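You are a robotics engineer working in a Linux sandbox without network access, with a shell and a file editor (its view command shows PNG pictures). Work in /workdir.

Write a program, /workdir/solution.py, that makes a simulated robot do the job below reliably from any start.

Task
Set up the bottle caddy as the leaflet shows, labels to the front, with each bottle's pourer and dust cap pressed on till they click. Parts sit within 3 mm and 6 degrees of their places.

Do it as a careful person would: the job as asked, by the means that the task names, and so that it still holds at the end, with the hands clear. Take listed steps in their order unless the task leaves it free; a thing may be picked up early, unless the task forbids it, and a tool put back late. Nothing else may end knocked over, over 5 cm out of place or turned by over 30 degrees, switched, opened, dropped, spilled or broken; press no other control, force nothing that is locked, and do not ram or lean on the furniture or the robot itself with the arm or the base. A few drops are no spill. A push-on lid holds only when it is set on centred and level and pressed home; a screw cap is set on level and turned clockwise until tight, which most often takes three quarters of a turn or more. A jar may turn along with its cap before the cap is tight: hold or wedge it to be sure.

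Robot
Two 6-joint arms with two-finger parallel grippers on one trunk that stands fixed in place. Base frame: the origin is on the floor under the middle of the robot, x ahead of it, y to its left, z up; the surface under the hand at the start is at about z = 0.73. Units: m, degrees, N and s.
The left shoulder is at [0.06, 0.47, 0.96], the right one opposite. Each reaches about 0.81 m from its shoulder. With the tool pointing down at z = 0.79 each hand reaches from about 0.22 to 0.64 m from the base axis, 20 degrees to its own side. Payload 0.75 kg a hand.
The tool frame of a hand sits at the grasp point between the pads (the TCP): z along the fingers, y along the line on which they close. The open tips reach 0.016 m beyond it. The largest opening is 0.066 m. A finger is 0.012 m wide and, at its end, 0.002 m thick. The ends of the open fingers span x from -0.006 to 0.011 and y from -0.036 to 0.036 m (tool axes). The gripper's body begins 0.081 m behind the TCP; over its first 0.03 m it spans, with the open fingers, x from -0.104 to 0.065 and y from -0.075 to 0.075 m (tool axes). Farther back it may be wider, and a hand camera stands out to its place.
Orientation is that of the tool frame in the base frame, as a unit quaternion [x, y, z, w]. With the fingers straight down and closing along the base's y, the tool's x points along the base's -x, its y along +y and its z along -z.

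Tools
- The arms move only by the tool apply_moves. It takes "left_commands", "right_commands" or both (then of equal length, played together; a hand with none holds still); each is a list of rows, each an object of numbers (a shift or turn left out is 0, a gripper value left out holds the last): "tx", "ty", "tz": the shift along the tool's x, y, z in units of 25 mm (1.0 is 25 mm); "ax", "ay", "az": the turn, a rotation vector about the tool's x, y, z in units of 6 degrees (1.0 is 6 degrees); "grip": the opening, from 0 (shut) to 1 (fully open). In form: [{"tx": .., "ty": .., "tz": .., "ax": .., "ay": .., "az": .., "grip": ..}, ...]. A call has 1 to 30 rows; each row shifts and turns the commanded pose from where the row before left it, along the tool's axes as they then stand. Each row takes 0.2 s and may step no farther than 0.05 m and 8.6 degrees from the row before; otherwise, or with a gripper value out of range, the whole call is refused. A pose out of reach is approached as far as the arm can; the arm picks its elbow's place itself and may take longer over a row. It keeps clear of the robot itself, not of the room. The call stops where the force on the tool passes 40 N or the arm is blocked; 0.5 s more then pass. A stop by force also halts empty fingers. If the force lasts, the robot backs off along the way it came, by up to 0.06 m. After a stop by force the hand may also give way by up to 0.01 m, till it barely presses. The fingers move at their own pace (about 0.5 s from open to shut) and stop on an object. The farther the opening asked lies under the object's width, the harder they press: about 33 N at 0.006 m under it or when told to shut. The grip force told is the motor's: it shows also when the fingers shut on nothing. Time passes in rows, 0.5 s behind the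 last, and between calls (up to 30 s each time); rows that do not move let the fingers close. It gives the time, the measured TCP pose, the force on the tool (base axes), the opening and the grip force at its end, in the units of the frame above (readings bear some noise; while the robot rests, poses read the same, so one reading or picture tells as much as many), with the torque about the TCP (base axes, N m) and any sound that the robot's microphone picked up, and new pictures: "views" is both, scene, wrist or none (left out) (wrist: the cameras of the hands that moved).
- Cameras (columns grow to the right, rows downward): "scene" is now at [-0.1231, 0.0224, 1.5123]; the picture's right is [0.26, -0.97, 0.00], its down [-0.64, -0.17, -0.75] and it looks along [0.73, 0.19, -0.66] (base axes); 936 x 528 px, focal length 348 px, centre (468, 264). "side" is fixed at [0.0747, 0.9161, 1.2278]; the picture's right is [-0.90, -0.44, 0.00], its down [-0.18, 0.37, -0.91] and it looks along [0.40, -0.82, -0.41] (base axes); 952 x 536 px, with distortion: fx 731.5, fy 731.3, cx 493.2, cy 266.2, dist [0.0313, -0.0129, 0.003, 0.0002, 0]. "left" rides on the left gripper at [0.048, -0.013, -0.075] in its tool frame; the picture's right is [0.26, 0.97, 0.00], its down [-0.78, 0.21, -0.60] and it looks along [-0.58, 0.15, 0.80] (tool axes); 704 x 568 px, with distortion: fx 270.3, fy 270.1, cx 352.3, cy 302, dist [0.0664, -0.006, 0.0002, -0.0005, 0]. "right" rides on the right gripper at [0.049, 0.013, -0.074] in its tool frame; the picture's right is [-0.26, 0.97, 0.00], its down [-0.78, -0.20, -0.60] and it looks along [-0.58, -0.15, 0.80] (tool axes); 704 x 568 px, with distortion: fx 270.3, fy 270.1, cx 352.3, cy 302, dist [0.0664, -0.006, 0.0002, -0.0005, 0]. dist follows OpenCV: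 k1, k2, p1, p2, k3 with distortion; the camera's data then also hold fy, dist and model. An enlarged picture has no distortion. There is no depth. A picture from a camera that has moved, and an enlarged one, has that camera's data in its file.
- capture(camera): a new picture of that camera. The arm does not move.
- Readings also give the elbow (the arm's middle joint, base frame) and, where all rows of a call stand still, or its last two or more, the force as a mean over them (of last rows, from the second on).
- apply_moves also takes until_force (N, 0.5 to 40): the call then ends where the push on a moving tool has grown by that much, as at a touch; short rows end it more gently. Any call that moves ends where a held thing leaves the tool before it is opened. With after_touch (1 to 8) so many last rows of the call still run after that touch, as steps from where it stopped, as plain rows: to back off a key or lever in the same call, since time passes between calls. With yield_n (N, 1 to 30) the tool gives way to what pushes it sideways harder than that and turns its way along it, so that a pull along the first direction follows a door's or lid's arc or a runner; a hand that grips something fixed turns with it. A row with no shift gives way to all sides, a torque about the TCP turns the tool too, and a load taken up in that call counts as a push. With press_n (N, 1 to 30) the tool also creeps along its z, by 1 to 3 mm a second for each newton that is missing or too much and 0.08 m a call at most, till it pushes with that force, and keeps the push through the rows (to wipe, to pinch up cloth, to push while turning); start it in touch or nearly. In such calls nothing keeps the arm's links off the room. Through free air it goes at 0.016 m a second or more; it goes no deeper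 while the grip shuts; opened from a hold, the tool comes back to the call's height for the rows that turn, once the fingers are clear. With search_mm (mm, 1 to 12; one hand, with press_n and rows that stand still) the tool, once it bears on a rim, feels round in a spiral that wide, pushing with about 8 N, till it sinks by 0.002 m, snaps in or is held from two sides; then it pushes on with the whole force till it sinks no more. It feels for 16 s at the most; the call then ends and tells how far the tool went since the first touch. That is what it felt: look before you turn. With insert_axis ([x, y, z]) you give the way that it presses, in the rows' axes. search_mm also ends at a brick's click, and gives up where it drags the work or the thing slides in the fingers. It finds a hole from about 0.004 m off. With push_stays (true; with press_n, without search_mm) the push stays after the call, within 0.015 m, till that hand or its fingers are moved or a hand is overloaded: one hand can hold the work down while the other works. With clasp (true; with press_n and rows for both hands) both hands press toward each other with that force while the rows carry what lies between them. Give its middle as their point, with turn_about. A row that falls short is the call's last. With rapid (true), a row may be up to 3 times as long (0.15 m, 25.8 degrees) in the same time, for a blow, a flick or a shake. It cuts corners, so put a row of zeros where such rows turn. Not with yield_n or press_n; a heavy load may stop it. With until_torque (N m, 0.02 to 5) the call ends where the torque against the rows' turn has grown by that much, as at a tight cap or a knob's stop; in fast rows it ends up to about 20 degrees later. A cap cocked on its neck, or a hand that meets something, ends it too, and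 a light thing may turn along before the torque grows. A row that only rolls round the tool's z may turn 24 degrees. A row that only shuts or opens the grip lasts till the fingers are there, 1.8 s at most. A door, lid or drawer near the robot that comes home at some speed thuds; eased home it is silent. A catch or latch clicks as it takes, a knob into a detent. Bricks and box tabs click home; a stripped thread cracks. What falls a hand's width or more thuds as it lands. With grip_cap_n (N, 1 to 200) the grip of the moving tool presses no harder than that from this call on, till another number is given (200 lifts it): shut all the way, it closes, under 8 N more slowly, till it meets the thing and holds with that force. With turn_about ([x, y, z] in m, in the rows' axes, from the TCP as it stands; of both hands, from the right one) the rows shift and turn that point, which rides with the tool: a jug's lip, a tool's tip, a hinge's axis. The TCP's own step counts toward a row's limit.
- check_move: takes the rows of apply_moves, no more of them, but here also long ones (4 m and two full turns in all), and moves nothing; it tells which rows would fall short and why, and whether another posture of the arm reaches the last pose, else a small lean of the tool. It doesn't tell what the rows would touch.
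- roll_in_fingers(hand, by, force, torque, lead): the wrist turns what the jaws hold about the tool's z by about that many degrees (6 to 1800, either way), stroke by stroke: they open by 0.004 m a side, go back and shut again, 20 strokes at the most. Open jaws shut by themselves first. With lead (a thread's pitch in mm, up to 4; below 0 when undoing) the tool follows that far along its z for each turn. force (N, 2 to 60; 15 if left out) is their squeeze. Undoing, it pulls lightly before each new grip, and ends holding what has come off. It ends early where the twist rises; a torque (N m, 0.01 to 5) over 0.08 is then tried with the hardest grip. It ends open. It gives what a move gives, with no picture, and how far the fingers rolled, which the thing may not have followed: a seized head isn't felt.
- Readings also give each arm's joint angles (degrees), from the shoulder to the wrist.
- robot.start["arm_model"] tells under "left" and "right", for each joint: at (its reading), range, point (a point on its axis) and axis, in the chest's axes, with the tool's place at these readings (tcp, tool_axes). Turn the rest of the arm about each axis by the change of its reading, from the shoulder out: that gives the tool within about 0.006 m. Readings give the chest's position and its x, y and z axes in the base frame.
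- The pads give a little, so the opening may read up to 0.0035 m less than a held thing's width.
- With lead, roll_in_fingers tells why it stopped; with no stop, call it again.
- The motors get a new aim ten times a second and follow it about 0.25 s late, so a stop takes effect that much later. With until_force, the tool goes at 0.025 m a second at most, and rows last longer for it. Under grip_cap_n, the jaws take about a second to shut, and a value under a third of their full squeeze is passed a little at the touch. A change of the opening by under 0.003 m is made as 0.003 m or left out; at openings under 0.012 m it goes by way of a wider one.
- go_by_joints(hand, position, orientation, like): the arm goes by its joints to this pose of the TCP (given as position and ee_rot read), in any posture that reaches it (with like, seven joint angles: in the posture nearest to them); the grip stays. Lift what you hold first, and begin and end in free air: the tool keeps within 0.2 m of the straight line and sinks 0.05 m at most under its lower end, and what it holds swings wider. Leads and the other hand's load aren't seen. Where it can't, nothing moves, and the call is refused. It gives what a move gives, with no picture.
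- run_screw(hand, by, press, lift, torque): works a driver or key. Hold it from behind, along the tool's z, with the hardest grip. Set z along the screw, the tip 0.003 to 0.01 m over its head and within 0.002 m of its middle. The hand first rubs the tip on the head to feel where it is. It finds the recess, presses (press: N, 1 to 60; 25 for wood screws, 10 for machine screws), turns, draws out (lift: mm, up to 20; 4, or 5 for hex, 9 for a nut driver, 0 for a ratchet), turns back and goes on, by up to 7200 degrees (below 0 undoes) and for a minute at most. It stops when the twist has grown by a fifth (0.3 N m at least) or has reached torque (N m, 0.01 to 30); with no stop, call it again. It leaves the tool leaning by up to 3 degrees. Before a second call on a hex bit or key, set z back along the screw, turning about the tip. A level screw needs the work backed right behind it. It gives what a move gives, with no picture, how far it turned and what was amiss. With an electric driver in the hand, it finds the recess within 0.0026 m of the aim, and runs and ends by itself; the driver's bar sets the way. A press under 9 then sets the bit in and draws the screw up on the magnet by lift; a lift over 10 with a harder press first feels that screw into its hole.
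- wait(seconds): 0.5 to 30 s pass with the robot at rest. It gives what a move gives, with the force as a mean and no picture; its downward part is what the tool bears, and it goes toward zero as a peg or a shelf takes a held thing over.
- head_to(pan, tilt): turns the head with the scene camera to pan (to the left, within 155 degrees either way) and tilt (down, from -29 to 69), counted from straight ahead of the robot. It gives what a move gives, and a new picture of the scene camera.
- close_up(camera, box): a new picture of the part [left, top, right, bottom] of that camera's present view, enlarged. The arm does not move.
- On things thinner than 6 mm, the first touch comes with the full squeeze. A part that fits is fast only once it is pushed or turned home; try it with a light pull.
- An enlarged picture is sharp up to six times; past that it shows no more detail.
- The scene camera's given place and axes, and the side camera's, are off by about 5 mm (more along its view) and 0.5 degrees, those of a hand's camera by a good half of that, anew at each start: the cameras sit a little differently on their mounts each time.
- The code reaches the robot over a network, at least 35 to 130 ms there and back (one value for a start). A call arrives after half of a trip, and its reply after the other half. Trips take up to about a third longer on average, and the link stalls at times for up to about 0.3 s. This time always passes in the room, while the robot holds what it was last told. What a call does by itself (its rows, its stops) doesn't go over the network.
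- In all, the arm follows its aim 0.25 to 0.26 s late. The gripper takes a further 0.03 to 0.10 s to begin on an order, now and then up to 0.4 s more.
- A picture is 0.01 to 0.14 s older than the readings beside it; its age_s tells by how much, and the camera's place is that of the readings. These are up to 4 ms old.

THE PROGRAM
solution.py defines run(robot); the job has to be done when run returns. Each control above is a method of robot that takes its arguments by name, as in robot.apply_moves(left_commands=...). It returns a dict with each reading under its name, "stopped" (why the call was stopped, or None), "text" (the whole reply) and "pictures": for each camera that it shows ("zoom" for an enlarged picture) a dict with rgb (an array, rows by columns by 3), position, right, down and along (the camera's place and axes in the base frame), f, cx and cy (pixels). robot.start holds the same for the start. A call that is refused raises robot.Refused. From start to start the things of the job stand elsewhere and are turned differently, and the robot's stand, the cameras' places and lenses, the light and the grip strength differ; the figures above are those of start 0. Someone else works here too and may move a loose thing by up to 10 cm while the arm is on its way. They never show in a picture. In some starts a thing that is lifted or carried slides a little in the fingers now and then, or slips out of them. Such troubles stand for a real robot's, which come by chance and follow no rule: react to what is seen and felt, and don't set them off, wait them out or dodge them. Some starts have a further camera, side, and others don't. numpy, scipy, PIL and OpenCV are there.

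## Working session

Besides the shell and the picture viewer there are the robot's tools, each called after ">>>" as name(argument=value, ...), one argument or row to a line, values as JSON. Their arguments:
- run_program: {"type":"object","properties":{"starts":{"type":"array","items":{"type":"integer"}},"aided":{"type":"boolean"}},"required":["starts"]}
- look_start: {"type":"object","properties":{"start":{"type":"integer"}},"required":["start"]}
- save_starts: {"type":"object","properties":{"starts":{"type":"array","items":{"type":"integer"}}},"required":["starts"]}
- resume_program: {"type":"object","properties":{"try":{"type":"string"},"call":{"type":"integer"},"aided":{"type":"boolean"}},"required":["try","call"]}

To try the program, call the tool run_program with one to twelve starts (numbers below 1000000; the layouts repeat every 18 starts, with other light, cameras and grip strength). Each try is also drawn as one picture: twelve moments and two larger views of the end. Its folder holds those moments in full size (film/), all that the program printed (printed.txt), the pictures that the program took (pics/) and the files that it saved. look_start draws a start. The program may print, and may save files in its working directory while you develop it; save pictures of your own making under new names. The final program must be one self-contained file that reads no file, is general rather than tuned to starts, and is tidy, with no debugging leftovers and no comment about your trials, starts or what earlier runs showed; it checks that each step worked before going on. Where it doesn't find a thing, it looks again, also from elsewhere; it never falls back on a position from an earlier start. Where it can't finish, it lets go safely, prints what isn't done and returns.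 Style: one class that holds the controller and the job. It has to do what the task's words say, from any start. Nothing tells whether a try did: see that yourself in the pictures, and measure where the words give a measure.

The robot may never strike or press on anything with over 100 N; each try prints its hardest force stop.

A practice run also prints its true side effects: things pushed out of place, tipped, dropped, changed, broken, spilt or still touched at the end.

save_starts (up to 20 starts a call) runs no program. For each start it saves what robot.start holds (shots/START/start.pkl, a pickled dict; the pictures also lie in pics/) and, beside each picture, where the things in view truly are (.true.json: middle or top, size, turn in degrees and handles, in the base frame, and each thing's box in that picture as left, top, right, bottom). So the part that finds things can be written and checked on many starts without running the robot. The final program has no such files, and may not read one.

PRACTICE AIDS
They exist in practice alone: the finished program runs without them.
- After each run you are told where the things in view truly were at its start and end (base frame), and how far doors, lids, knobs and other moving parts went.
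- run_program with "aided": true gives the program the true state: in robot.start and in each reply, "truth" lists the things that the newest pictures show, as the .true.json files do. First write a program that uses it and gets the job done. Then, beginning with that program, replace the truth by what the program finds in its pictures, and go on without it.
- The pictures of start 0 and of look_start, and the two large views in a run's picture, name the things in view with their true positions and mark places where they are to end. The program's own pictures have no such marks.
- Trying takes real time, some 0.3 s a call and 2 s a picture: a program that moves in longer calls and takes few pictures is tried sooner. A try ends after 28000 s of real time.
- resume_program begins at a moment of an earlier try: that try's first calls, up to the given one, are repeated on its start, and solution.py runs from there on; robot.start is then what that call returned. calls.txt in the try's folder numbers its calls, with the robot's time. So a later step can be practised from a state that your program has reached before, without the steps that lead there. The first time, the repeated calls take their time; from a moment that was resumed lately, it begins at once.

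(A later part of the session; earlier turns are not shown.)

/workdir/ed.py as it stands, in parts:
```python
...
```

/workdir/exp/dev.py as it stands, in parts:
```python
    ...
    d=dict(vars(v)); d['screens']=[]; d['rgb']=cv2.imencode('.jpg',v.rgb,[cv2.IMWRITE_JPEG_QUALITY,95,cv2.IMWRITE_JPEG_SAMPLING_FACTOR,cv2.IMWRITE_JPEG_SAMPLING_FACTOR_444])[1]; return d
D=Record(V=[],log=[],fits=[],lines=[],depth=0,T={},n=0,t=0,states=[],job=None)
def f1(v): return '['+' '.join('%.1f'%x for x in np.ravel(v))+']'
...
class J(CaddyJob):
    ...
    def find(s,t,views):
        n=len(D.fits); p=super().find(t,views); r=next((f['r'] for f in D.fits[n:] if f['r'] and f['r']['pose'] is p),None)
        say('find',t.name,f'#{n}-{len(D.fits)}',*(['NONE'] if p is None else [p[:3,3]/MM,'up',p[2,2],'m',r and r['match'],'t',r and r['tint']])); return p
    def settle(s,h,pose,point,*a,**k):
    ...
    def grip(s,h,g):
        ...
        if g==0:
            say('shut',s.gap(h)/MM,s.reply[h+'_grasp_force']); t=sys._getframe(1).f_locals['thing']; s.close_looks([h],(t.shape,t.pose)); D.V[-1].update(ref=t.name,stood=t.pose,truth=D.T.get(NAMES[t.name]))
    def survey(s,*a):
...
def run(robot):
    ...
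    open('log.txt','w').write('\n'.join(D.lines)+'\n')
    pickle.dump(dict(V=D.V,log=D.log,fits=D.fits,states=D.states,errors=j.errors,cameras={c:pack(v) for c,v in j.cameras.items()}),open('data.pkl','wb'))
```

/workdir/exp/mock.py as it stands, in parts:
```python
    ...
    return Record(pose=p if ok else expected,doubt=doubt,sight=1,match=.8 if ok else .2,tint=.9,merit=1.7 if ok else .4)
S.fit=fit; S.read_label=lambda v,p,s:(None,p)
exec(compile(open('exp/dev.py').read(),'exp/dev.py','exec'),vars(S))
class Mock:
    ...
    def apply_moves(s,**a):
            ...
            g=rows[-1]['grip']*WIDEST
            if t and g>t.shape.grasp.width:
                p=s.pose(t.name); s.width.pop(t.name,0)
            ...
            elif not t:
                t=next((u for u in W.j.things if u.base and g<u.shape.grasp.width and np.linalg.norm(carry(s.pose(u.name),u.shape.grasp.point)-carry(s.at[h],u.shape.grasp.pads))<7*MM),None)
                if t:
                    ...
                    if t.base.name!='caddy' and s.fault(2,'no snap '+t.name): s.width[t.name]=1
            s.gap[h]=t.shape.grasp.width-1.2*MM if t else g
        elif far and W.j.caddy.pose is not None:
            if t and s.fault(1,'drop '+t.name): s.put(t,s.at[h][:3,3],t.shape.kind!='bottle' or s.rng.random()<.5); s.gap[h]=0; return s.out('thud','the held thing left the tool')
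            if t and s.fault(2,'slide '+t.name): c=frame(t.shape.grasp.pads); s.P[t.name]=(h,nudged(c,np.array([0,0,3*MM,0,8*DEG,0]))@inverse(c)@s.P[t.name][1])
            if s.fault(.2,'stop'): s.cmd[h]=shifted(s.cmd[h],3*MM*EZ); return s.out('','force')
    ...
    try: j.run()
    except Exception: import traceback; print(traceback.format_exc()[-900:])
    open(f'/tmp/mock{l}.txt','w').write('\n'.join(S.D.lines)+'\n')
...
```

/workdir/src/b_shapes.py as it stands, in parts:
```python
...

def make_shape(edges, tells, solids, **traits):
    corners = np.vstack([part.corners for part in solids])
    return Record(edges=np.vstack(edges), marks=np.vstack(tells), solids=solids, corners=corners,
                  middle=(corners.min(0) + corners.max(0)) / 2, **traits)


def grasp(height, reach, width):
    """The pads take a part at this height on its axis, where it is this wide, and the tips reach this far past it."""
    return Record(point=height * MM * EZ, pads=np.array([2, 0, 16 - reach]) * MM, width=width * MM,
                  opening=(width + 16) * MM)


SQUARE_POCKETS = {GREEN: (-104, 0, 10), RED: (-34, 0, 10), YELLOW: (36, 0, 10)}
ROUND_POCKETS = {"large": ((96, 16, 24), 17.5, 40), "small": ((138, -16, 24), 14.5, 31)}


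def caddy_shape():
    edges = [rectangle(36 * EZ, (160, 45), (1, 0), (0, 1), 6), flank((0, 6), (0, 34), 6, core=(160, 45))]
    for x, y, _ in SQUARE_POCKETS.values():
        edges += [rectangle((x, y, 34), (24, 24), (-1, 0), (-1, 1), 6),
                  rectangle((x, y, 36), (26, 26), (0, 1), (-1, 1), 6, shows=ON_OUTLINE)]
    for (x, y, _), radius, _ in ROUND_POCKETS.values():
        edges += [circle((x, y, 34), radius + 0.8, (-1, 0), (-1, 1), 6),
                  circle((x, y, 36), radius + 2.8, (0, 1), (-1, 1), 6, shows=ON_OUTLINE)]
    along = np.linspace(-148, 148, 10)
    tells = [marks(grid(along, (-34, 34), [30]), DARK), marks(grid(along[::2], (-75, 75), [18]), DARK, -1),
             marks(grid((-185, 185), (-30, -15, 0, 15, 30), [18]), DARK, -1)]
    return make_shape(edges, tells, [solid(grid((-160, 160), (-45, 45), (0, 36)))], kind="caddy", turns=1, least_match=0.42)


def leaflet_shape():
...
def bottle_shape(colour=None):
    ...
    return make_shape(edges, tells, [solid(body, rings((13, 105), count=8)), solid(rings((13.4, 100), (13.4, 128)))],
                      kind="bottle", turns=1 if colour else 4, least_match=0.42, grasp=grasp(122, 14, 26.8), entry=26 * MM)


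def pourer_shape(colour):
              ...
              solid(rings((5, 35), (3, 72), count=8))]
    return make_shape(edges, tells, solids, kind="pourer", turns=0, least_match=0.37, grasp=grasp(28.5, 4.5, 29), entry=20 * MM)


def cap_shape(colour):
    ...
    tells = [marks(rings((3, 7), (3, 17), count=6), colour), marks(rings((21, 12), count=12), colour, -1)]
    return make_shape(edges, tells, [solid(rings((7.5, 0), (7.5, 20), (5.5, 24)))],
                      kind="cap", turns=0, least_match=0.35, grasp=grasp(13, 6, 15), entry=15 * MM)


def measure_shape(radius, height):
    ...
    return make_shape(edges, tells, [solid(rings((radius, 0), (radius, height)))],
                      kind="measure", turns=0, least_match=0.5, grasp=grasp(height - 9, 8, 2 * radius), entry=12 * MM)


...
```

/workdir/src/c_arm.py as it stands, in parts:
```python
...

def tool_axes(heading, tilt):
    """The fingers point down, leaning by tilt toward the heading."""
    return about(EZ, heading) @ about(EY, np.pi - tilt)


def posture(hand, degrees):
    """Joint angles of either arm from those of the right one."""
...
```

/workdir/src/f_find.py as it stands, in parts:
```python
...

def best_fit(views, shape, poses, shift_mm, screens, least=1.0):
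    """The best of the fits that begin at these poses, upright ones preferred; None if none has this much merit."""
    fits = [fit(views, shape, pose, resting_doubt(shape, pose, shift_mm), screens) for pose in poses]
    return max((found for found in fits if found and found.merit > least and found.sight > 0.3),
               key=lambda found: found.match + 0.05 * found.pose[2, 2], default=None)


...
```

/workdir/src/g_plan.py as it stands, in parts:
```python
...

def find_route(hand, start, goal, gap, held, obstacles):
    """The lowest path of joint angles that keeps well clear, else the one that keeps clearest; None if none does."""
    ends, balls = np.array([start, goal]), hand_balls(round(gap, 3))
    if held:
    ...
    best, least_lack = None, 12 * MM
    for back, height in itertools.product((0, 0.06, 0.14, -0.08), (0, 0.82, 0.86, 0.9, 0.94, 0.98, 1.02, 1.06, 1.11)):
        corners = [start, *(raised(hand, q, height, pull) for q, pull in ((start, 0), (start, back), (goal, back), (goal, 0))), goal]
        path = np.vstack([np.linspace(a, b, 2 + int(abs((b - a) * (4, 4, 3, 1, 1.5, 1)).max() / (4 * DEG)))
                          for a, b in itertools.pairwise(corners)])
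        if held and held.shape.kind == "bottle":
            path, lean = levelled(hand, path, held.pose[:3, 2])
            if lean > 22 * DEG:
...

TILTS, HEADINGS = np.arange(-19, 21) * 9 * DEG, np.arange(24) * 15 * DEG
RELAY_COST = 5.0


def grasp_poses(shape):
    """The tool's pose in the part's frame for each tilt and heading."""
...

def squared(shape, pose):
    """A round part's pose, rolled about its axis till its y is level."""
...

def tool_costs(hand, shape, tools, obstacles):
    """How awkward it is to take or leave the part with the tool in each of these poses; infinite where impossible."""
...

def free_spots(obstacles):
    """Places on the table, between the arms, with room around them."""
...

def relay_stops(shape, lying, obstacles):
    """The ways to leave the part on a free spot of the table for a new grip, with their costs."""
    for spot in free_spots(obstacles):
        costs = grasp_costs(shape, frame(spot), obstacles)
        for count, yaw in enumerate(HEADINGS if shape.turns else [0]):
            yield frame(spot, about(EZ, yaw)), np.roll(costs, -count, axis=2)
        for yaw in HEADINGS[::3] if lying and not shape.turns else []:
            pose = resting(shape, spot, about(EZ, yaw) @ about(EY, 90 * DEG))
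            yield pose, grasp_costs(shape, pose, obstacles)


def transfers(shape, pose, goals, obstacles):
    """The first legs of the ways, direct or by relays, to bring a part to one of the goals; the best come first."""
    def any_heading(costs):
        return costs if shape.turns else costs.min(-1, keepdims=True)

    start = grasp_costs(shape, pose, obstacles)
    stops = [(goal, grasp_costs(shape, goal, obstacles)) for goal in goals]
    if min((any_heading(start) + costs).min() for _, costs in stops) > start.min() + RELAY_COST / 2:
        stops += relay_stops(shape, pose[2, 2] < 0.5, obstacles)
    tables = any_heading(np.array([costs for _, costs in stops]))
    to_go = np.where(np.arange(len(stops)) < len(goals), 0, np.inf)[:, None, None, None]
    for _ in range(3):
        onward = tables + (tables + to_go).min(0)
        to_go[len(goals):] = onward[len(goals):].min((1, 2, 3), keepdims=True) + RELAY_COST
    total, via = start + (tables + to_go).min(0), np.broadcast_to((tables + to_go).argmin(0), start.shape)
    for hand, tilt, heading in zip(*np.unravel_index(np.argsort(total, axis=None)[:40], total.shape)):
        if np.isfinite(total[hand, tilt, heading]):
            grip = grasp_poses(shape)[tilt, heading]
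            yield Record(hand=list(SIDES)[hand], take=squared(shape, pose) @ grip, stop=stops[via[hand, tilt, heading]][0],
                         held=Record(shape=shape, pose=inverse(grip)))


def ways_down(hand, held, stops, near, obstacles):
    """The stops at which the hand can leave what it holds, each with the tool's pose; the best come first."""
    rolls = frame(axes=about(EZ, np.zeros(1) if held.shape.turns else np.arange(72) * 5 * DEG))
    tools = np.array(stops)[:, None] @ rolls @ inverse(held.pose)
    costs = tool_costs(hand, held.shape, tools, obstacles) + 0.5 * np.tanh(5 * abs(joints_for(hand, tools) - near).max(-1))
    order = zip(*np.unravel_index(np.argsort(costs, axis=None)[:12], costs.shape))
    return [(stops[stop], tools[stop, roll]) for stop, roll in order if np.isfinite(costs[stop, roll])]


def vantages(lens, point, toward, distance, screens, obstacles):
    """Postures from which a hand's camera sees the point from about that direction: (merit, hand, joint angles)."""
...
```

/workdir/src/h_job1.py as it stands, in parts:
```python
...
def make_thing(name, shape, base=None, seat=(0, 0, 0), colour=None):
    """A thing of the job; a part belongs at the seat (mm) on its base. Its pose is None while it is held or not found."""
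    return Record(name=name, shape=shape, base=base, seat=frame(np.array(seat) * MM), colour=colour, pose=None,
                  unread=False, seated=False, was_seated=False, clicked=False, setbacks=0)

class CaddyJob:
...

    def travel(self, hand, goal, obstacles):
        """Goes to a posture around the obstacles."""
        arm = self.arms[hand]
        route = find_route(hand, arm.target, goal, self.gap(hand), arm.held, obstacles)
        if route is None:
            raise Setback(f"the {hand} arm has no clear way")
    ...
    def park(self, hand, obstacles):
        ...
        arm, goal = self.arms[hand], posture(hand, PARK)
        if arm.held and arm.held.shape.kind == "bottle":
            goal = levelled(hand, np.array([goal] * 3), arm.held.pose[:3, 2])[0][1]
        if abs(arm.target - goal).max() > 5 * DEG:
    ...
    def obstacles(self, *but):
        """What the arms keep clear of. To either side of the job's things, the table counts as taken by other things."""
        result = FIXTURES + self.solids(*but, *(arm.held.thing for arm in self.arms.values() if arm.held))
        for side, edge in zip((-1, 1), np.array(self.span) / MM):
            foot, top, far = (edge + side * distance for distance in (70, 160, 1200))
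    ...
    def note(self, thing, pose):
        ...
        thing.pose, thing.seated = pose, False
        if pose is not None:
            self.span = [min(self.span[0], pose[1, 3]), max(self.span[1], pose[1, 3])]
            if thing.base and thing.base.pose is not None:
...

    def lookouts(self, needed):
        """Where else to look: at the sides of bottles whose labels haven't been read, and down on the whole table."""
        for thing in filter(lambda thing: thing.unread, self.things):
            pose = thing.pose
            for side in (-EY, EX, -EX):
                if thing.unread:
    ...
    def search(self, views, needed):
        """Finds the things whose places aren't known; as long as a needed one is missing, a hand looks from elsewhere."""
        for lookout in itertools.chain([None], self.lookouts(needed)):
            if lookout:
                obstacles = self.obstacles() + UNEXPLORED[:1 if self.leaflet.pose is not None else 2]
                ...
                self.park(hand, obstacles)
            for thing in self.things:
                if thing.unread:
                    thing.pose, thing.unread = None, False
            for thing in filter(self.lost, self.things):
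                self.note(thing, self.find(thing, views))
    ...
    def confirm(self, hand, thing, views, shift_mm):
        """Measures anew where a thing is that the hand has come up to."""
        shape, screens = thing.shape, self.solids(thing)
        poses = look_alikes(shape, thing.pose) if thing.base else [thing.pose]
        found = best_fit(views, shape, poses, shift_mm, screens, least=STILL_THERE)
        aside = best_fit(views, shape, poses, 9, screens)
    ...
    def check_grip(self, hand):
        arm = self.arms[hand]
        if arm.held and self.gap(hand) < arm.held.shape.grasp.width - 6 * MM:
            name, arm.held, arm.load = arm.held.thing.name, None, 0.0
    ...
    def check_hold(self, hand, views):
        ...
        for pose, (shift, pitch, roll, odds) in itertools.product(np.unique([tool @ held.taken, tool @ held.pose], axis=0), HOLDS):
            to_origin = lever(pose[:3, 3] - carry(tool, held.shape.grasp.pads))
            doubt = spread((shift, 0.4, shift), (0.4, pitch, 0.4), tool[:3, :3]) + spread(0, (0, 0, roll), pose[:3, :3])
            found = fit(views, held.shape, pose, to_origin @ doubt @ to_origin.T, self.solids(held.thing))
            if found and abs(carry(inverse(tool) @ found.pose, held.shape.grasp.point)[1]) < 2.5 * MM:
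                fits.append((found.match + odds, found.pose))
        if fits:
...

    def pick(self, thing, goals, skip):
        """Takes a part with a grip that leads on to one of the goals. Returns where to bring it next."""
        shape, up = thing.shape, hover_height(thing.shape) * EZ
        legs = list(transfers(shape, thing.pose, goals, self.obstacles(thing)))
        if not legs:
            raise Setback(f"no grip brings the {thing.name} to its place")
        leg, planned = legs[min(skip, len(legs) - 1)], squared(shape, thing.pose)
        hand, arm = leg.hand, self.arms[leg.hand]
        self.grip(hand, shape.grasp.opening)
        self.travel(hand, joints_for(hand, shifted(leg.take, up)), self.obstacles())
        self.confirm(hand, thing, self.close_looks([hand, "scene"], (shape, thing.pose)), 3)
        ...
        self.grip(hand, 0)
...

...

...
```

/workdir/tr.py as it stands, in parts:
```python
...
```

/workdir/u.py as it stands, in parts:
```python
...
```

```bash
cd /workdir && cp -r src src_old1 && grep -n "grasp\b\|grasp\.\|hover_height\|TILTS\|HEADINGS\|tool_axes" src/*.py | cut -d: -f1,2 | tr '\n' ' ' && cat > /tmp/e.py <<'E'
from ed import *
# ---- shapes: several grasps
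sub('c_','''def tool_axes(heading, tilt):
    """The fingers point down, leaning by tilt toward the heading."""
    return about(EZ, heading) @ about(EY, np.pi - tilt)


''','')
between('b_','def make_shape','SQUARE_POCKETS =','''def make_shape(edges, tells, solids, **traits):
    corners = np.vstack([part.corners for part in solids])
    return Record(edges=np.vstack(edges), marks=np.vstack(tells), solids=solids, corners=corners,
                  middle=(corners.min(0) + corners.max(0)) / 2, **traits)


TILTS, HEADINGS = np.arange(-19, 21)[:, None] * 9 * DEG, np.arange(24) * 15 * DEG


def tool_axes(heading, tilt):
    """The fingers point down, leaning by tilt toward the heading."""
    return about(EZ, heading) @ about(EY, np.pi - tilt)


def across(least=0, most=180):
    """The tool's axes for closing across a part's axis, with a tilt to it between these bounds."""
    return tool_axes(HEADINGS, TILTS[(abs(TILTS) > (least - 1) * DEG) & (abs(TILTS) < (most + 1) * DEG), None])


def grasp(height, reach, width, hover, axes, costs=(1, 0, 0)):
    """The pads take a part at this height on its axis, where it is this wide, and the tips reach this far past it.

    The hand comes and goes by way of a place that is higher by hover. The costs tell how ill the grasp suits a part
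    that has fallen, that stands on the table, and that stands on something else."""
    point, pads = height * MM * EZ, np.array([2, 0, 16 - reach]) * MM
    return Record(point=point, pads=pads, width=width * MM, opening=(width + 16) * MM, up=hover * MM * EZ,
                  tools=frame(point - axes @ pads, axes), costs=costs)


''')
sub('b_','''kind="bottle", turns=1 if colour else 4, least_match=0.42, grasp=grasp(122, 14, 26.8), entry=26 * MM)''',
'''kind="bottle", turns=1 if colour else 4, least_match=0.42, entry=26 * MM,
                      grasps=[grasp(122, 14, 26.8, 44, across(0, 99), (9, 0, 0)),
                              grasp(55, 12, 46, 80, across(27, 153), (1, 1, np.inf))])''',
'''kind="pourer", turns=0, least_match=0.37, grasp=grasp(28.5, 4.5, 29), entry=20 * MM)''',
'''kind="pourer", turns=0, least_match=0.37, entry=20 * MM,
                      grasps=[grasp(28.5, 4.5, 29, 67, across())])''',
'''    return make_shape(edges, tells, [solid(rings((7.5, 0), (7.5, 20), (5.5, 24)))],
                      kind="cap", turns=0, least_match=0.35, grasp=grasp(13, 6, 15), entry=15 * MM)''',
'''    endwise = about(EZ, HEADINGS) @ about(EX, [[-np.pi / 2], [np.pi / 2]])
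    return make_shape(edges, tells, [solid(rings((7.5, 0), (7.5, 20), (5.5, 24)))],
                      kind="cap", turns=0, least_match=0.35, entry=15 * MM,
                      grasps=[grasp(13, 6, 15, 35, across()), grasp(12, 4, 24, 35, endwise, (2, np.inf, np.inf))])''',
'''kind="measure", turns=0, least_match=0.5, grasp=grasp(height - 9, 8, 2 * radius), entry=12 * MM)''',
'''kind="measure", turns=0, least_match=0.5, entry=12 * MM,
                      grasps=[grasp(height - 9, 8, 2 * radius, 33, across())])''')
# ---- planner
sub('g_','''def find_route(hand, start, goal, gap, held, obstacles):
    """The lowest path of joint angles that keeps well clear, else the one that keeps clearest; None if none does."""
''','''def upright_bottle(hand, q, held):
    """Whether the hand holds a bottle that is to stay upright on its way between these postures."""
    return held and held.shape.kind == "bottle" and (tool_pose(hand, q) @ held.pose)[..., 2, 2].min() > 0.9


def find_route(hand, start, goal, gap, held, obstacles, wished_height):
    """The path of joint angles that keeps well clear, else the one that keeps clearest; None if none does."""
''',
'''    for back, height in itertools.product((0, 0.06, 0.14, -0.08), (0, 0.82, 0.86, 0.9, 0.94, 0.98, 1.02, 1.06, 1.11)):
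''','''    heights = sorted((0, 0.82, 0.86, 0.9, 0.94, 0.98, 1.02, 1.06, 1.11), key=lambda height: abs(height - wished_height))
    for back, height in itertools.product((0, 0.06, 0.14, -0.08), heights):
''',
'''        if held and held.shape.kind == "bottle":
            path, lean''','''        if upright_bottle(hand, ends, held):
            path, lean''')
between('g_','TILTS, HEADINGS =','def squared','''RELAY_COST = 5.0


''')
between('g_','def tool_costs','def free_spots','''def tool_costs(hand, grasp, tools, obstacles):
    """How awkward it is to take or leave a part with the tool in each of these poses; infinite where impossible."""
    costs, level = np.full(tools.shape[:-2], np.inf), (abs(tools[..., 2, 1]) < 0.12) & (tools[..., 2, 2] < -0.05)
    low, high = (joints_for(hand, shifted(tools[level], lift)) for lift in (0, grasp.up))
    room = np.minimum(joint_room(low), joint_room(high)) * (abs(high - low).max(1) < 35 * DEG)
    clear, reached = np.zeros(len(room)), room > 0
    clear[reached] = np.minimum(*(clearance(hand, q[reached], hand_balls(grasp.opening), obstacles) for q in (low, high)))
    lean = np.arccos(np.clip(-tools[level][:, 2, 2], -1, 1))
    cost = (lean / (35 * DEG)) ** 2 + 3 * ramp(-room, -12 * DEG, 0) ** 2 + 6 * ramp(-clear, -10 * MM, 0) ** 2
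    costs[level] = np.where(clear > 0, cost + 0.1 * (low[:, 3] ** 2 + low[:, 5] ** 2), np.inf)
    return costs


def stance_cost(grasp, pose):
    return grasp.costs[0 if pose[2, 2] < 0.8 else 1 if pose[2, 3] < TABLE + 5 * MM else 2]


def grasp_costs(shape, pose, obstacles):
    """The costs of having the part in this pose, for each hand, each grasp's tilts, and each heading."""
    return np.array([np.vstack([tool_costs(hand, grasp, squared(shape, pose) @ grasp.tools, obstacles) + stance_cost(grasp, pose)
                                for grasp in shape.grasps]) for hand in SIDES])


''')
between('g_','def relay_stops','def vantages','''def relay_stops(shape, lying, obstacles):
    """The ways to leave the part on a free spot of the table for a new grip, with their costs."""
    for spot in free_spots(obstacles):
        costs = grasp_costs(shape, frame(spot), obstacles)
        for count, yaw in enumerate(HEADINGS if shape.turns else [0]):
            yield frame(spot, about(EZ, yaw)), np.roll(costs, -count, axis=2)
        for yaw in HEADINGS[::3] if lying else []:
            pose = resting(shape, spot, about(EZ, yaw) @ about(EY, 90 * DEG))
            costs = grasp_costs(shape, pose, obstacles)
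            for count in range(0, 24, 6 if shape.turns else 24):
                yield pose @ frame(axes=about(EZ, HEADINGS[count])), np.roll(costs, -count, axis=2)


def transfers(shape, pose, goals, obstacles):
    """The first legs of the ways, direct or by relays, to bring a part to one of the goals; the best come first."""
    def any_heading(costs):
        return costs if shape.turns else costs.min(-1, keepdims=True)

    start = grasp_costs(shape, pose, obstacles)
    stops = [(goal, grasp_costs(shape, goal, obstacles)) for goal in goals]
    if min((any_heading(start) + costs).min() for _, costs in stops) > start.min() + RELAY_COST / 2:
        stops += relay_stops(shape, pose[2, 2] < 0.8, obstacles)
    tables = any_heading(np.array([costs for _, costs in stops]))
    to_go = np.where(np.arange(len(stops)) < len(goals), 0, np.inf)[:, None, None, None]
    for _ in range(4):
        onward = tables + (tables + to_go).min(0)
        to_go[len(goals):] = onward[len(goals):].min((1, 2, 3), keepdims=True) + RELAY_COST
    total, via = start + (tables + to_go).min(0), np.broadcast_to((tables + to_go).argmin(0), start.shape)
    grips = [(grasp, tools) for grasp in shape.grasps for tools in grasp.tools]
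    for hand, grip, heading in zip(*np.unravel_index(np.argsort(total, axis=None)[:40], total.shape)):
        if np.isfinite(total[hand, grip, heading]):
            grasp, tools = grips[grip]
            yield Record(hand=list(SIDES)[hand], grasp=grasp, grip=tools[heading], stop=stops[via[hand, grip, heading]][0])


def ways_down(hand, held, stops, near, obstacles):
    """The stops at which the hand can leave what it holds, each with the tool's pose; the best come first."""
    rolls = frame(axes=about(EZ, np.zeros(1) if held.shape.turns else np.arange(72) * 5 * DEG))
    tools = np.array(stops)[:, None] @ rolls @ inverse(held.pose)
    costs = tool_costs(hand, held.grasp, tools, obstacles) + 0.5 * np.tanh(5 * abs(joints_for(hand, tools) - near).max(-1))
    costs += [[stance_cost(held.grasp, stop)] for stop in stops]
    order = zip(*np.unravel_index(np.argsort(costs, axis=None)[:12], costs.shape))
    return [(stops[stop], tools[stop, roll]) for stop, roll in order if np.isfinite(costs[stop, roll])]


''')
sub('f_','''def best_fit(views, shape, poses, shift_mm, screens, least=1.0):''','''def best_fit(views, shape, poses, shift_mm, screens, least=1.0, sight=0.3):''','found.sight > 0.3','found.sight > sight')
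# ---- job
sub('h_','''colour=colour, pose=None,
                  unread=False''','''colour=colour, pose=None,
                  last_pose=None, unread=False''',
'''    def travel(self, hand, goal, obstacles):
        """Goes to a posture around the obstacles."""
        arm = self.arms[hand]
        route = find_route(hand, arm.target, goal, self.gap(hand), arm.held, obstacles)
''','''    def route(self, hand, goal, obstacles):
        """A way to a posture: low with a part, which might fall; else, and while something is missing, high over all."""
        arm = self.arms[hand]
        low = arm.held and not any(map(self.lost, self.things))
        return find_route(hand, arm.target, goal, self.gap(hand), arm.held, obstacles, 0 if low else 0.99)

    def travel(self, hand, goal, obstacles):
        """Goes to a posture around the obstacles."""
        arm, route = self.arms[hand], self.route(hand, goal, obstacles)
''',
'''        if arm.held and arm.held.shape.kind == "bottle":
            goal =''','''        if upright_bottle(hand, arm.target, arm.held):
            goal =''',
'''        """What the arms keep clear of. To either side of the job's things, the table counts as taken by other things."""
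        result = FIXTURES + self.solids(*but, *(arm.held.thing for arm in self.arms.values() if arm.held))
''','''        """What the arms keep clear of. A missing thing counts as being where it was last seen,
        and to either side of the job's things the table counts as taken by other things."""
        standing = [thing for thing in self.things if thing.last_pose is not None and not any(thing is other for other in but)]
        result = FIXTURES + [part for thing in standing for part in placed(thing.shape.solids, thing.last_pose)]
''',
'''        if pose is not None:
            self.span =''','''        if pose is not None:
            thing.last_pose, self.span = pose,''',
'''        for thing in filter(lambda thing: thing.unread, self.things):
            pose = thing.pose
''','''        for thing in filter(lambda thing: thing.unread, sought):
            pose = thing.pose
''','def lookouts(self, needed):','def lookouts(self, sought, needed):',
'''        for lookout in itertools.chain([None], self.lookouts(needed)):
''','''        unsure = any(map(self.lost, self.steps[0]))
        sought = [thing for thing in self.things if self.lost(thing) or thing.unread and unsure]
        for lookout in itertools.chain([None], self.lookouts(sought, needed)):
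''',
'''            for thing in self.things:
                if thing.unread:
                    thing.pose, thing.unread = None, False
''','''            for thing in sought:
                if thing.unread:
                    thing.pose, thing.last_pose, thing.unread = None, None, False
''',
'''        """Measures anew where a thing is that the hand has come up to."""
        shape, screens = thing.shape, self.solids(thing)
''','''        """Measures anew where a thing is that the hand has come up to, unless the hand hides it."""
        shape, screens = thing.shape, self.solids(thing)
        if all(edges.share < 0.15 for edges in outlines(views, shape, thing.pose, screens)):
            return
''','least=STILL_THERE)','least=STILL_THERE, sight=0.1)',
'arm.held.shape.grasp.width - 6','arm.held.grasp.width - 6',
'carry(tool, held.shape.grasp.pads)','carry(tool, held.grasp.pads)',
'''held.shape.grasp.point)[1]) < 2.5 * MM:
                fits.append((found.match + odds, found.pose))''','''held.grasp.point)[1]) < 2.5 * MM:
                plainly_turned = ramp(np.linalg.norm(difference(found.pose, pose)[3:]), 10 * DEG, 14 * DEG)
                fits.append((found.match + odds * (1 - 0.6 * plainly_turned), found.pose))''')
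between('h_','    def pick(self','    def line_up','''    def pick(self, thing, goals, skip):
        """Takes a part with a grip that leads on to one of the goals. Returns where to bring it next."""
        shape, legs = thing.shape, list(transfers(thing.shape, thing.pose, goals, self.obstacles(thing)))
        if not legs:
            raise Setback(f"no grip brings the {thing.name} to its place")
        leg, planned = legs[min(skip, len(legs) - 1)], squared(shape, thing.pose)
        hand, arm, grasp = leg.hand, self.arms[leg.hand], leg.grasp
        self.grip(hand, grasp.opening)
        self.travel(hand, joints_for(hand, shifted(planned @ leg.grip, grasp.up)), self.obstacles())
        self.confirm(hand, thing, self.close_looks([hand, "scene"], (shape, thing.pose)), 3)
        take, change = squared(shape, thing.pose) @ leg.grip, difference(squared(shape, thing.pose), planned)
        if np.linalg.norm(change[:3]) > 8 * MM or np.linalg.norm(change[3:]) > 15 * DEG:
            raise Setback(f"the {thing.name} needs another grip")
        self.descend(hand, take, grasp.pads, 0.7 * MM)
        self.grip(hand, 0)
        if abs(self.gap(hand) + 1.3 * MM - grasp.width) > 3.5 * MM:
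            raise Setback(f"the fingers missed the {thing.name}")
        seat = inverse(self.tool(hand)) @ squared(shape, thing.pose)
        seat = shifted(seat, -carry(seat, grasp.point)[1] * EY)
        arm.held = Record(thing=thing, shape=shape, grasp=grasp, pose=seat, taken=seat)
        arm.load = 2.0 if shape.kind == "bottle" else 0.0
        self.note(thing, None)
        thing.last_pose, thing.clicked, thing.was_seated, thing.unread = None, False, False, False
        self.slide(hand, shifted(take, grasp.up), 4 * MM)
        self.check_grip(hand)
        return leg.stop

    def bring(self, hand, stops):
        """Carries the held part to hover over one of the stops. Returns that stop and the tool's pose for it."""
        arm = self.arms[hand]
        for stop, tool in ways_down(hand, arm.held, stops, arm.target, self.obstacles()):
            goal = joints_for(hand, shifted(tool, arm.held.grasp.up))
            if self.route(hand, goal, self.obstacles()) is not None:
                self.travel(hand, goal, self.obstacles())
                return stop, tool
        raise Setback(f"the {arm.held.thing.name} can't be brought there as it is held")

''')
sub('h_','''        shape, arm.load = arm.held.shape, 0.0
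''','''        grasp, arm.load = arm.held.grasp, 0.0
''','''        self.grip(hand, shape.grasp.opening)
        self.slide(hand, shifted(tool, hover_height(shape) * EZ))
''','''        self.grip(hand, grasp.opening)
        self.slide(hand, shifted(tool, grasp.up))
''','self.press(hand, thing.shape.grasp.pads)','self.press(hand, self.arms[hand].held.grasp.pads)',
'''        shape, seat = thing.shape, self.seat(thing)
        gap, top = (14 * MM, 35 * MM) if shape.kind''','''        grasp, seat = thing.shape.grasps[0], self.seat(thing)
        gap, top = (14 * MM, 35 * MM) if thing.shape.kind''',
'tool_costs(hand, shape, tools, self','tool_costs(hand, grasp, tools, self',
'''        hand, tool, up = list(SIDES)[side], tools[tilt, heading], hover_height(shape) * EZ
        self.grip(hand, shape.grasp.opening)
        self.travel(hand, joints_for(hand, shifted(tool, up)), self.obstacles())''','''        hand, tool = list(SIDES)[side], tools[tilt, heading]
        self.grip(hand, grasp.opening)
        self.travel(hand, joints_for(hand, shifted(tool, grasp.up)), self.obstacles())''',
'''        self.grip(hand, shape.grasp.opening)
        self.slide(hand, shifted(tool, up))''','''        self.grip(hand, grasp.opening)
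        self.slide(hand, shifted(tool, grasp.up))''',
'''        aim = self.descend(hand, shifted(pose @ inverse(held.pose), 5 * MM * EZ), held.pose[:3, 3], 1.2 * MM)''',
'''        aim = self.descend(hand, shifted(pose @ inverse(held.pose), 5 * MM * EZ), held.grasp.pads, 1.2 * MM)''')
sub('exp/mock.py',"if t and g>t.shape.grasp.width:","if t and g>s.gap[h]+2*MM:",
"""t=next((u for u in W.j.things if u.base and g<u.shape.grasp.width and np.linalg.norm(carry(s.pose(u.name),u.shape.grasp.point)-carry(s.at[h],u.shape.grasp.pads))<7*MM),None)""",
"""t,s.gr=next(((u,G) for u in W.j.things if u.base for G in u.shape.grasps if g<G.width and np.linalg.norm(carry(s.pose(u.name),G.point)-carry(s.at[h],G.pads))<7*MM and (abs(s.pose(u.name)[:3,2]@s.at[h][:3,1])>.7)==(len(G.tools)==2)),(None,None))""",
"s.gap[h]=t.shape.grasp.width-1.2*MM if t else g","s.gap[h]=s.gr.width-1.2*MM if t else g","c=frame(t.shape.grasp.pads)","c=frame(s.gr.pads)")
E
./py /tmp/e.py; grep -n "shape.grasp\b\|hover_height" src/*.py; time ./py exp/mock.py "range(0,18,3)" 1 0
```

```text
src/b_shapes.py:90 src/b_shapes.py:151 src/b_shapes.py:163 src/b_shapes.py:174 src/b_shapes.py:182 src/c_arm.py:19 src/g_plan.py:85 src/g_plan.py:91 src/g_plan.py:92 src/g_plan.py:95 src/g_plan.py:96 src/g_plan.py:111 src/g_plan.py:114 src/g_plan.py:141 src/g_plan.py:143 src/g_plan.py:183 src/h_job1.py:408 src/h_job1.py:418 src/h_job1.py:421 src/h_job1.py:428 src/h_job1.py:434 src/h_job1.py:441 src/h_job1.py:444 src/h_job1.py:446 src/h_job1.py:459 src/h_job1.py:554 src/h_job1.py:555 src/h_job1.py:572 src/h_job1.py:589 src/h_job1.py:595 src/h_job1.py:596 src/h_job1.py:607 
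                ~~~~~^^^^^^^^^^
  File "/workdir/src/h_job1.py", line 392, in confirm
    if all(edges.share < 0.15 for edges in outlines(views, shape, thing.pose, screens)):
                                           ~~~~~~~~^^^^^^^^^^^^^^^^^^^^^^^^^^^^^^^^^^^
  File "/workdir/src/e_fit.py", line 90, in outlines
    return sorted(found, key=lambda edges: -edges.weight.sum() ** 2 * edges.scale)[:most]
           ~~~~~~^^^^^^^^^^^^^^^^^^^^^^^^^^^^^^^^^^^^^^^^^^^^^^^^^^^^^^^^^^^^^^^^^
  File "/workdir/src/e_fit.py", line 89, in <genexpr>
    found = filter(None, (outline(view, shape, pose, screens) for view in views))
                          ~~~~~~~^^^^^^^^^^^^^^^^^^^^^^^^^^^^
  File "/workdir/src/e_fit.py", line 66, in outline
    eye = carry(inverse(pose), view.pose[:3, 3])
                               ^^^^^^^^^
AttributeError: 'types.SimpleNamespace' object has no attribute 'pose'

0 BAD 11 4 calls 0 setbacks [] [] 1 s

                ~~~~~^^^^^^^^^^
  File "/workdir/src/h_job1.py", line 392, in confirm
    if all(edges.share < 0.15 for edges in outlines(views, shape, thing.pose, screens)):
                                           ~~~~~~~~^^^^^^^^^^^^^^^^^^^^^^^^^^^^^^^^^^^
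  File "/workdir/src/e_fit.py", line 90, in outlines
    return sorted(found, key=lambda edges: -edges.weight.sum() ** 2 * edges.scale)[:most]
           ~~~~~~^^^^^^^^^^^^^^^^^^^^^^^^^^^^^^^^^^^^^^^^^^^^^^^^^^^^^^^^^^^^^^^^^
  File "/workdir/src/e_fit.py", line 89, in <genexpr>
    found = filter(None, (outline(view, shape, pose, screens) for view in views))
                          ~~~~~~~^^^^^^^^^^^^^^^^^^^^^^^^^^^^
  File "/workdir/src/e_fit.py", line 66, in outline
    eye = carry(inverse(pose), view.pose[:3, 3])
                               ^^^^^^^^^
AttributeError: 'types.SimpleNamespace' object has no attribute 'pose'

3 BAD 11 4 calls 0 setbacks [] [] 1 s

                ~~~~~^^^^^^^^^^
  File "/workdir/src/h_job1.py", line 392, in confirm
    if all(edges.share < 0.15 for edges in outlines(views, shape, thing.pose, screens)):
                                           ~~~~~~~~^^^^^^^^^^^^^^^^^^^^^^^^^^^^^^^^^^^
  File "/workdir/src/e_fit.py", line 90, in outlines
    return sorted(found, key=lambda edges: -edges.weight.sum() ** 2 * edges.scale)[:most]
           ~~~~~~^^^^^^^^^^^^^^^^^^^^^^^^^^^^^^^^^^^^^^^^^^^^^^^^^^^^^^^^^^^^^^^^^
  File "/workdir/src/e_fit.py", line 89, in <genexpr>
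    found = filter(None, (outline(view, shape, pose, screens) for view in views))
                          ~~~~~~~^^^^^^^^^^^^^^^^^^^^^^^^^^^^
  File "/workdir/src/e_fit.py", line 66, in outline
    eye = carry(inverse(pose), view.pose[:3, 3])
                               ^^^^^^^^^
AttributeError: 'types.SimpleNamespace' object has no attribute 'pose'

6 BAD 11 4 calls 0 setbacks [] [] 1 s

                ~~~~~^^^^^^^^^^
  File "/workdir/src/h_job1.py", line 392, in confirm
    if all(edges.share < 0.15 for edges in outlines(views, shape, thing.pose, screens)):
                                           ~~~~~~~~^^^^^^^^^^^^^^^^^^^^^^^^^^^^^^^^^^^
  File "/workdir/src/e_fit.py", line 90, in outlines
    return sorted(found, key=lambda edges: -edges.weight.sum() ** 2 * edges.scale)[:most]
           ~~~~~~^^^^^^^^^^^^^^^^^^^^^^^^^^^^^^^^^^^^^^^^^^^^^^^^^^^^^^^^^^^^^^^^^
  File "/workdir/src/e_fit.py", line 89, in <genexpr>
    found = filter(None, (outline(view, shape, pose, screens) for view in views))
                          ~~~~~~~^^^^^^^^^^^^^^^^^^^^^^^^^^^^
  File "/workdir/src/e_fit.py", line 66, in outline
    eye = carry(inverse(pose), view.pose[:3, 3])
                               ^^^^^^^^^
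AttributeError: 'types.SimpleNamespace' object has no attribute 'pose'

9 BAD 11 5 calls 0 setbacks [] [] 1 s

                ~~~~~^^^^^^^^^^
  File "/workdir/src/h_job1.py", line 392, in confirm
    if all(edges.share < 0.15 for edges in outlines(views, shape, thing.pose, screens)):
                                           ~~~~~~~~^^^^^^^^^^^^^^^^^^^^^^^^^^^^^^^^^^^
  File "/workdir/src/e_fit.py", line 90, in outlines
    return sorted(found, key=lambda edges: -edges.weight.sum() ** 2 * edges.scale)[:most]
           ~~~~~~^^^^^^^^^^^^^^^^^^^^^^^^^^^^^^^^^^^^^^^^^^^^^^^^^^^^^^^^^^^^^^^^^
  File "/workdir/src/e_fit.py", line 89, in <genexpr>
    found = filter(None, (outline(view, shape, pose, screens) for view in views))
                          ~~~~~~~^^^^^^^^^^^^^^^^^^^^^^^^^^^^
  File "/workdir/src/e_fit.py", line 66, in outline
    eye = carry(inverse(pose), view.pose[:3, 3])
                               ^^^^^^^^^
AttributeError: 'types.SimpleNamespace' object has no attribute 'pose'

12 BAD 11 4 calls 0 setbacks [] [] 1 s

                ~~~~~^^^^^^^^^^
  File "/workdir/src/h_job1.py", line 392, in confirm
    if all(edges.share < 0.15 for edges in outlines(views, shape, thing.pose, screens)):
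                                           ~~~~~~~~^^^^^^^^^^^^^^^^^^^^^^^^^^^^^^^^^^^
  File "/workdir/src/e_fit.py", line 90, in outlines
    return sorted(found, key=lambda edges: -edges.weight.sum() ** 2 * edges.scale)[:most]
           ~~~~~~^^^^^^^^^^^^^^^^^^^^^^^^^^^^^^^^^^^^^^^^^^^^^^^^^^^^^^^^^^^^^^^^^
  File "/workdir/src/e_fit.py", line 89, in <genexpr>
    found = filter(None, (outline(view, shape, pose, screens) for view in views))
                          ~~~~~~~^^^^^^^^^^^^^^^^^^^^^^^^^^^^
  File "/workdir/src/e_fit.py", line 66, in outline
    eye = carry(inverse(pose), view.pose[:3, 3])
                               ^^^^^^^^^
AttributeError: 'types.SimpleNamespace' object has no attribute 'pose'

15 BAD 11 5 calls 0 setbacks [] [] 1 s
real	0m6.336s
user	0m5.993s
sys	0m0.295s
```

```bash
cd /workdir && ./py - <<'E'
from ed import *
sub('exp/mock.py',"S.fit=fit;","S.fit=fit; S.outlines=lambda *a:[Record(share=1)];","[-900:])","[-500:]); break")
E
cat > exp/mc.py <<'E'
# planner Monte Carlo: mc.py mode n seed   (mode: moved | fallen)
from S import *
import sys,time
mode,n,rng=sys.argv[1],int(sys.argv[2]),np.random.default_rng(int(sys.argv[3]))
start=pickle.load(open('/workdir/shots/0/start.pkl','rb')); TS={l:pickle.load(open(RUNS[l]+'/data.pkl','rb'))['T'] for l in range(18)}
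stat={}
for i in range(n):
    l=rng.integers(18); j=CaddyJob(Record(start=start)); P={k:truepose(TS[l],k) for k in NAMES}
    for t in j.things: j.note(t,P[t.name])
    order=j.steps[0][::-1]+j.steps[1]+j.steps[2]+j.steps[3]; k=rng.integers(11); t=order[k]
    if mode=='moved' and t.shape.kind=='pourer': continue
    for u in order[:k]: j.note(u,j.seat(u))
    ob=j.obstacles(t)[2:]
    for _ in range(300):
        if mode=='moved':
            a=about(EZ,rng.uniform(-.5,.5))@t.pose[:3,:3]; near=carry(t.pose,t.shape.middle)+rng.uniform(.05,.1)*about(EZ,rng.uniform(0,7))[0]
        else:
            a=about(EZ,rng.uniform(0,7))@about(EY,np.pi/2)@about(EZ,rng.integers(4)*np.pi/2); s=rng.random(); near=t.pose[:3,3]*(1-s)+s*j.seat(t)[:3,3]+rng.normal(size=3)*.04
        p=resting(t.shape,np.r_[near[:2],TABLE],a); c=carry(p,np.vstack([t.shape.corners*k+t.shape.middle*(1-k) for k in np.linspace(0,1,9)]))
        if c[:,0].min()>.22 and min((np.c_[c,np.ones(len(c))]@o.planes.T).max(1).min() for o in ob)>(15 if mode=='moved' else 1)*MM: break
    gap=min((np.c_[c,np.ones(len(c))]@o.planes.T).max(1).min() for o in ob); p0=p; seat=j.seat(t); t0=time.time()
    for legs in range(1,8):
        L=next(transfers(t.shape,p,[seat],j.obstacles(t)),None)
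        if L is None or L.stop is seat: break
        p=nudged(L.stop,np.r_[rng.normal(size=2)*3*MM,0,0,0,rng.normal()*3*DEG])
    r='none' if L is None else legs; key=t.shape.kind+('L' if p0[2,2]<.5 else ''); stat.setdefault(key,[]).append(r)
    if L is None or legs>3: print(l,t.name,r,legs,(carry(p0,t.shape.middle)[:2]/MM).round(),'axis',p0[:3,2].round(1),'gap %.0f'%(gap/MM),'%.1fs'%(time.time()-t0),flush=True)
import collections
for k,v in sorted(stat.items()): print(k,len(v),dict(collections.Counter(v)))
E
(timeout 500 ./py exp/mc.py moved 500 0 > /tmp/a.txt 2>&1 &) ; timeout 500 ./py exp/mc.py fallen 150 0 2>&1 | tail -50; sleep 20; cat /tmp/a.txt
```

```text
0 small measure none 1 [577. 156.] axis [1.  0.2 0. ] gap 38 0.1s
9 green cap none 1 [546. -14.] axis [1.  0.2 0. ] gap 20 0.0s
7 green pourer none 1 [620. -15.] axis [1.  0.1 0. ] gap 9 0.0s
6 green bottle none 1 [598. 234.] axis [0.5 0.9 0. ] gap 3 0.0s
6 red pourer none 1 [581. -65.] axis [-0.  1.  0.] gap 37 0.0s
4 yellow cap none 1 [630.   7.] axis [-1.   0.1  0. ] gap 15 0.0s
14 green bottle none 1 [633. 223.] axis [-0.7 -0.7  0. ] gap 16 0.0s
11 red pourer none 1 [498.  25.] axis [-0.5  0.9  0. ] gap 6 0.0s
9 red pourer none 1 [ 529. -201.] axis [0.3 0.9 0. ] gap 1 0.0s
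10 green pourer none 1 [ 496. -257.] axis [1.  0.1 0. ] gap 13 0.0s
4 yellow pourer none 1 [390. -68.] axis [ 0.2 -1.   0. ] gap 1 0.0s
16 green pourer none 1 [ 643. -143.] axis [ 0.7 -0.7  0. ] gap 9 0.0s
10 yellow cap none 1 [ 563. -121.] axis [-0.6 -0.8  0. ] gap 24 0.0s
15 green cap none 1 [632. -55.] axis [1.  0.1 0. ] gap 7 0.0s
6 small measure none 1 [417.  27.] axis [-0.  1.  0.] gap 6 0.1s
17 green bottle none 1 [577. 157.] axis [1.  0.2 0. ] gap 3 0.0s
0 green pourer none 1 [493.  -4.] axis [-0.4  0.9  0. ] gap 20 0.0s
8 green cap none 1 [637. -44.] axis [-0.7  0.7  0. ] gap 16 0.0s
0 red cap none 1 [533.  54.] axis [0.7 0.7 0. ] gap 63 0.1s
5 red pourer none 1 [ 511. -139.] axis [0.8 0.5 0. ] gap 1 0.0s
7 red pourer none 1 [637. -99.] axis [-0.9  0.4  0. ] gap 21 0.0s
0 green pourer none 1 [495.  31.] axis [-1.  -0.1  0. ] gap 20 0.0s
10 green pourer none 1 [ 425. -144.] axis [-0.7  0.7  0. ] gap 2 0.0s
3 green cap none 1 [ 567. -120.] axis [0.8 0.6 0. ] gap 5 0.0s
1 yellow bottle none 1 [603. 149.] axis [0.8 0.5 0. ] gap 10 0.0s
7 yellow pourer none 1 [467.  26.] axis [0.2 1.  0. ] gap 6 0.0s
4 red pourer none 1 [603. -23.] axis [1.  0.1 0. ] gap 5 0.0s
1 yellow bottle none 1 [584. 177.] axis [0.6 0.8 0. ] gap 22 0.0s
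8 red bottle none 1 [479.  85.] axis [-0.1 -1.   0. ] gap 8 0.0s
9 small measure none 1 [589.  58.] axis [-0.9  0.4  0. ] gap 55 0.0s
10 red pourer none 1 [ 573. -101.] axis [ 0.9 -0.5  0. ] gap 11 0.0s
8 yellow pourer none 1 [ 492. -204.] axis [1. 0. 0.] gap 9 0.0s
8 yellow pourer none 1 [ 432. -210.] axis [0.9 0.4 0. ] gap 8 0.0s
17 yellow bottle none 1 [541. 146.] axis [1.  0.3 0. ] gap 7 0.0s
11 large measure none 1 [487.  30.] axis [ 0.6 -0.8  0. ] gap 12 0.0s
15 red bottle none 1 [489. 109.] axis [ 0. -1.  0.] gap 15 0.0s
15 small measure none 1 [ 496. -104.] axis [0.5 0.8 0. ] gap 5 0.0s
0 red cap none 1 [432. -20.] axis [-0.1 -1.   0. ] gap 10 0.1s
10 yellow cap none 1 [543. -94.] axis [0.4 0.9 0. ] gap 3 0.0s
9 red pourer none 1 [ 506. -242.] axis [1. 0. 0.] gap 2 0.0s
14 green pourer none 1 [629.  -6.] axis [ 0.1 -1.   0. ] gap 4 0.0s
9 yellow pourer none 1 [546. -73.] axis [ 0.7 -0.7  0. ] gap 4 0.0s
bottleL 50 {2: 30, 1: 3, 'none': 8, 3: 9}
capL 42 {1: 17, 'none': 9, 2: 16}
measureL 26 {'none': 5, 1: 6, 2: 15}
pourerL 32 {1: 8, 'none': 20, 2: 4}
4 yellow cap none 1 [ 729. -101.] axis [0. 0. 1.] gap 22 0.0s
2 large measure none 1 [749. 228.] axis [0. 0. 1.] gap 16 0.0s
0 green cap none 1 [ 722. -198.] axis [0. 0. 1.] gap 45 0.1s
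9 small measure none 1 [604. -24.] axis [0. 0. 1.] gap 39 0.1s
16 green cap none 1 [ 742. -261.] axis [0. 0. 1.] gap 22 0.0s
7 green cap none 1 [ 730. -150.] axis [0. 0. 1.] gap 72 0.0s
2 green cap none 1 [ 814. -329.] axis [0. 0. 1.] gap 67 0.0s
5 small measure none 1 [605. -30.] axis [0. 0. 1.] gap 41 0.0s
13 small measure none 1 [ 602. -135.] axis [0. 0. 1.] gap 27 0.1s
7 green cap none 1 [ 674. -126.] axis [0. 0. 1.] gap 36 0.0s
2 green cap none 1 [ 782. -356.] axis [0. 0. 1.] gap 45 0.0s
4 large measure none 1 [626. 159.] axis [0. 0. 1.] gap 21 0.1s
5 small measure none 1 [637.  39.] axis [0. 0. 1.] gap 16 0.0s
2 green cap none 1 [ 812. -304.] axis [0. 0. 1.] gap 58 0.0s
4 large measure none 1 [587.  10.] axis [0. 0. 1.] gap 21 0.1s
7 green cap none 1 [ 753. -158.] axis [0. 0. 1.] gap 79 0.0s
16 green cap none 1 [ 752. -267.] axis [0. 0. 1.] gap 17 0.0s
4 large measure none 1 [611.   5.] axis [0. 0. 1.] gap 23 0.1s
4 yellow cap none 1 [ 691. -119.] axis [0. 0. 1.] gap 42 0.0s
```

```bash
cd /workdir && tail -n 5 /tmp/a.txt | cut -c1-100; cat > exp/drop.py <<'E'

DROP=Record(rng=np.random.default_rng(),left=3,rate=.28)
_travel=CaddyJob.travel
def travel(s,h,goal,ob):
    arm=s.arms[h]
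    if arm.held and DROP.left and sys._getframe(1).f_code.co_name=='bring' and abs(arm.target-goal).max()>8*DEG and DROP.rng.random()<DROP.rate:
        DROP.left-=1; path=paced(h,s.route(h,goal,ob),.02); k=DROP.rng.integers(1,len(path)); arm.trim=np.zeros(6); s.follow(h,path[:k],rest=0)
        say('** DROP',arm.held.thing.name,k,len(path),(s.tool(h)@arm.held.pose)[:3,3]/MM)
        for g in(arm.held.grasp.width+8*MM,0): CaddyJob.grip(s,h,g)
        s.start_afresh(h); raise Setback('dropped')
    return _travel(s,h,goal,ob)
CaddyJob.travel=travel
E
./py - <<'E'
from ed import *
sub('exp/dev.py',"""'m',r and r['match'],'t',r and r['tint']])); return p""","""'m',r and r['match'],'t',r and r['tint']]),*(['TRUE',np.array(u['centre'])/MM-(0 if p is None else carry(p,t.shape.middle)/MM),'tilt %.0f'%u['tilt'],'age',D.n-u['call']] if u else [])); return p""",
"n=len(D.fits); p=super().find(t,views);","n=len(D.fits); p=super().find(t,views); u=D.T.get(NAMES[t.name]); D.finds.append(dict(call=D.n,name=t.name,views=[v.id for v in views],found=p,truth=u,things={x.name:x.pose for x in s.things if x.pose is not None}));",
"states=[],job=None","states=[],finds=[],job=None","states=D.states,","states=D.states,finds=D.finds,",
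"say('shut',s.gap(h)/MM,s.reply[h+'_grasp_force']); t=sys._getframe(1).f_locals['thing']; s.close_looks([h],(t.shape,t.pose)); D.V[-1].update(ref=t.name,stood=t.pose,truth=D.T.get(NAMES[t.name]))","say('shut',s.gap(h)/MM,s.reply[h+'_grasp_force'])")
E
(./py exp/mock.py "range(0,18,2)" 1 0.06 > /tmp/a.txt 2>&1 &); ./py exp/mock.py "range(1,18,2)" 1 0 | cut -c1-250; sleep 45; cut -c1-330 /tmp/a.txt
```

```text
2 green cap none 1 [ 807. -360.] axis [0. 0. 1.] gap 42 0.0s
bottle 137 {1: 114, 2: 23}
cap 95 {1: 50, 'none': 12, 2: 33}
capL 43 {2: 15, 1: 28}
measure 93 {1: 55, 'none': 8, 2: 30}
1 OK 300 calls 0 setbacks 0 faults 11 s
3 OK 304 calls 0 setbacks 0 faults 12 s
5 OK 317 calls 0 setbacks 0 faults 10 s
7 OK 281 calls 0 setbacks 0 faults 9 s
9 OK 300 calls 0 setbacks 0 faults 12 s
11 OK 353 calls 0 setbacks 0 faults 11 s
13 OK 302 calls 0 setbacks 0 faults 13 s
15 OK 322 calls 0 setbacks 0 faults 10 s
17 OK 317 calls 0 setbacks 0 faults 13 s
0 OK 423 calls 3 setbacks 8 faults 13 s
2 OK 330 calls 1 setbacks 4 faults 11 s
4 BAD 3 371 calls 10 setbacks ['slide large measure', 'move green bottle', 'no snap red pourer', 'slide red pourer', 'slide green cap', 'drop green cap', 'move large measure', 'drop red cap'] [' the left arm stopped: the held thing left the tool', ' no grip brings the green cap to its place', " the red cap isn't where it was"] 1
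6 OK 359 calls 5 setbacks 12 faults 12 s
8 OK 428 calls 6 setbacks 12 faults 20 s
10 OK 362 calls 3 setbacks 9 faults 14 s
12 OK 331 calls 4 setbacks 9 faults 16 s
14 OK 344 calls 3 setbacks 7 faults 16 s
16 BAD 6 190 calls 9 setbacks ['no snap green pourer', 'no snap red pourer', 'slide red pourer', 'stop', 'drop yellow pourer'] [' the left arm stopped: force', ' the right arm stopped: the held thing left the tool', ' no grip brings the yellow pourer to its place'] 6 s
```

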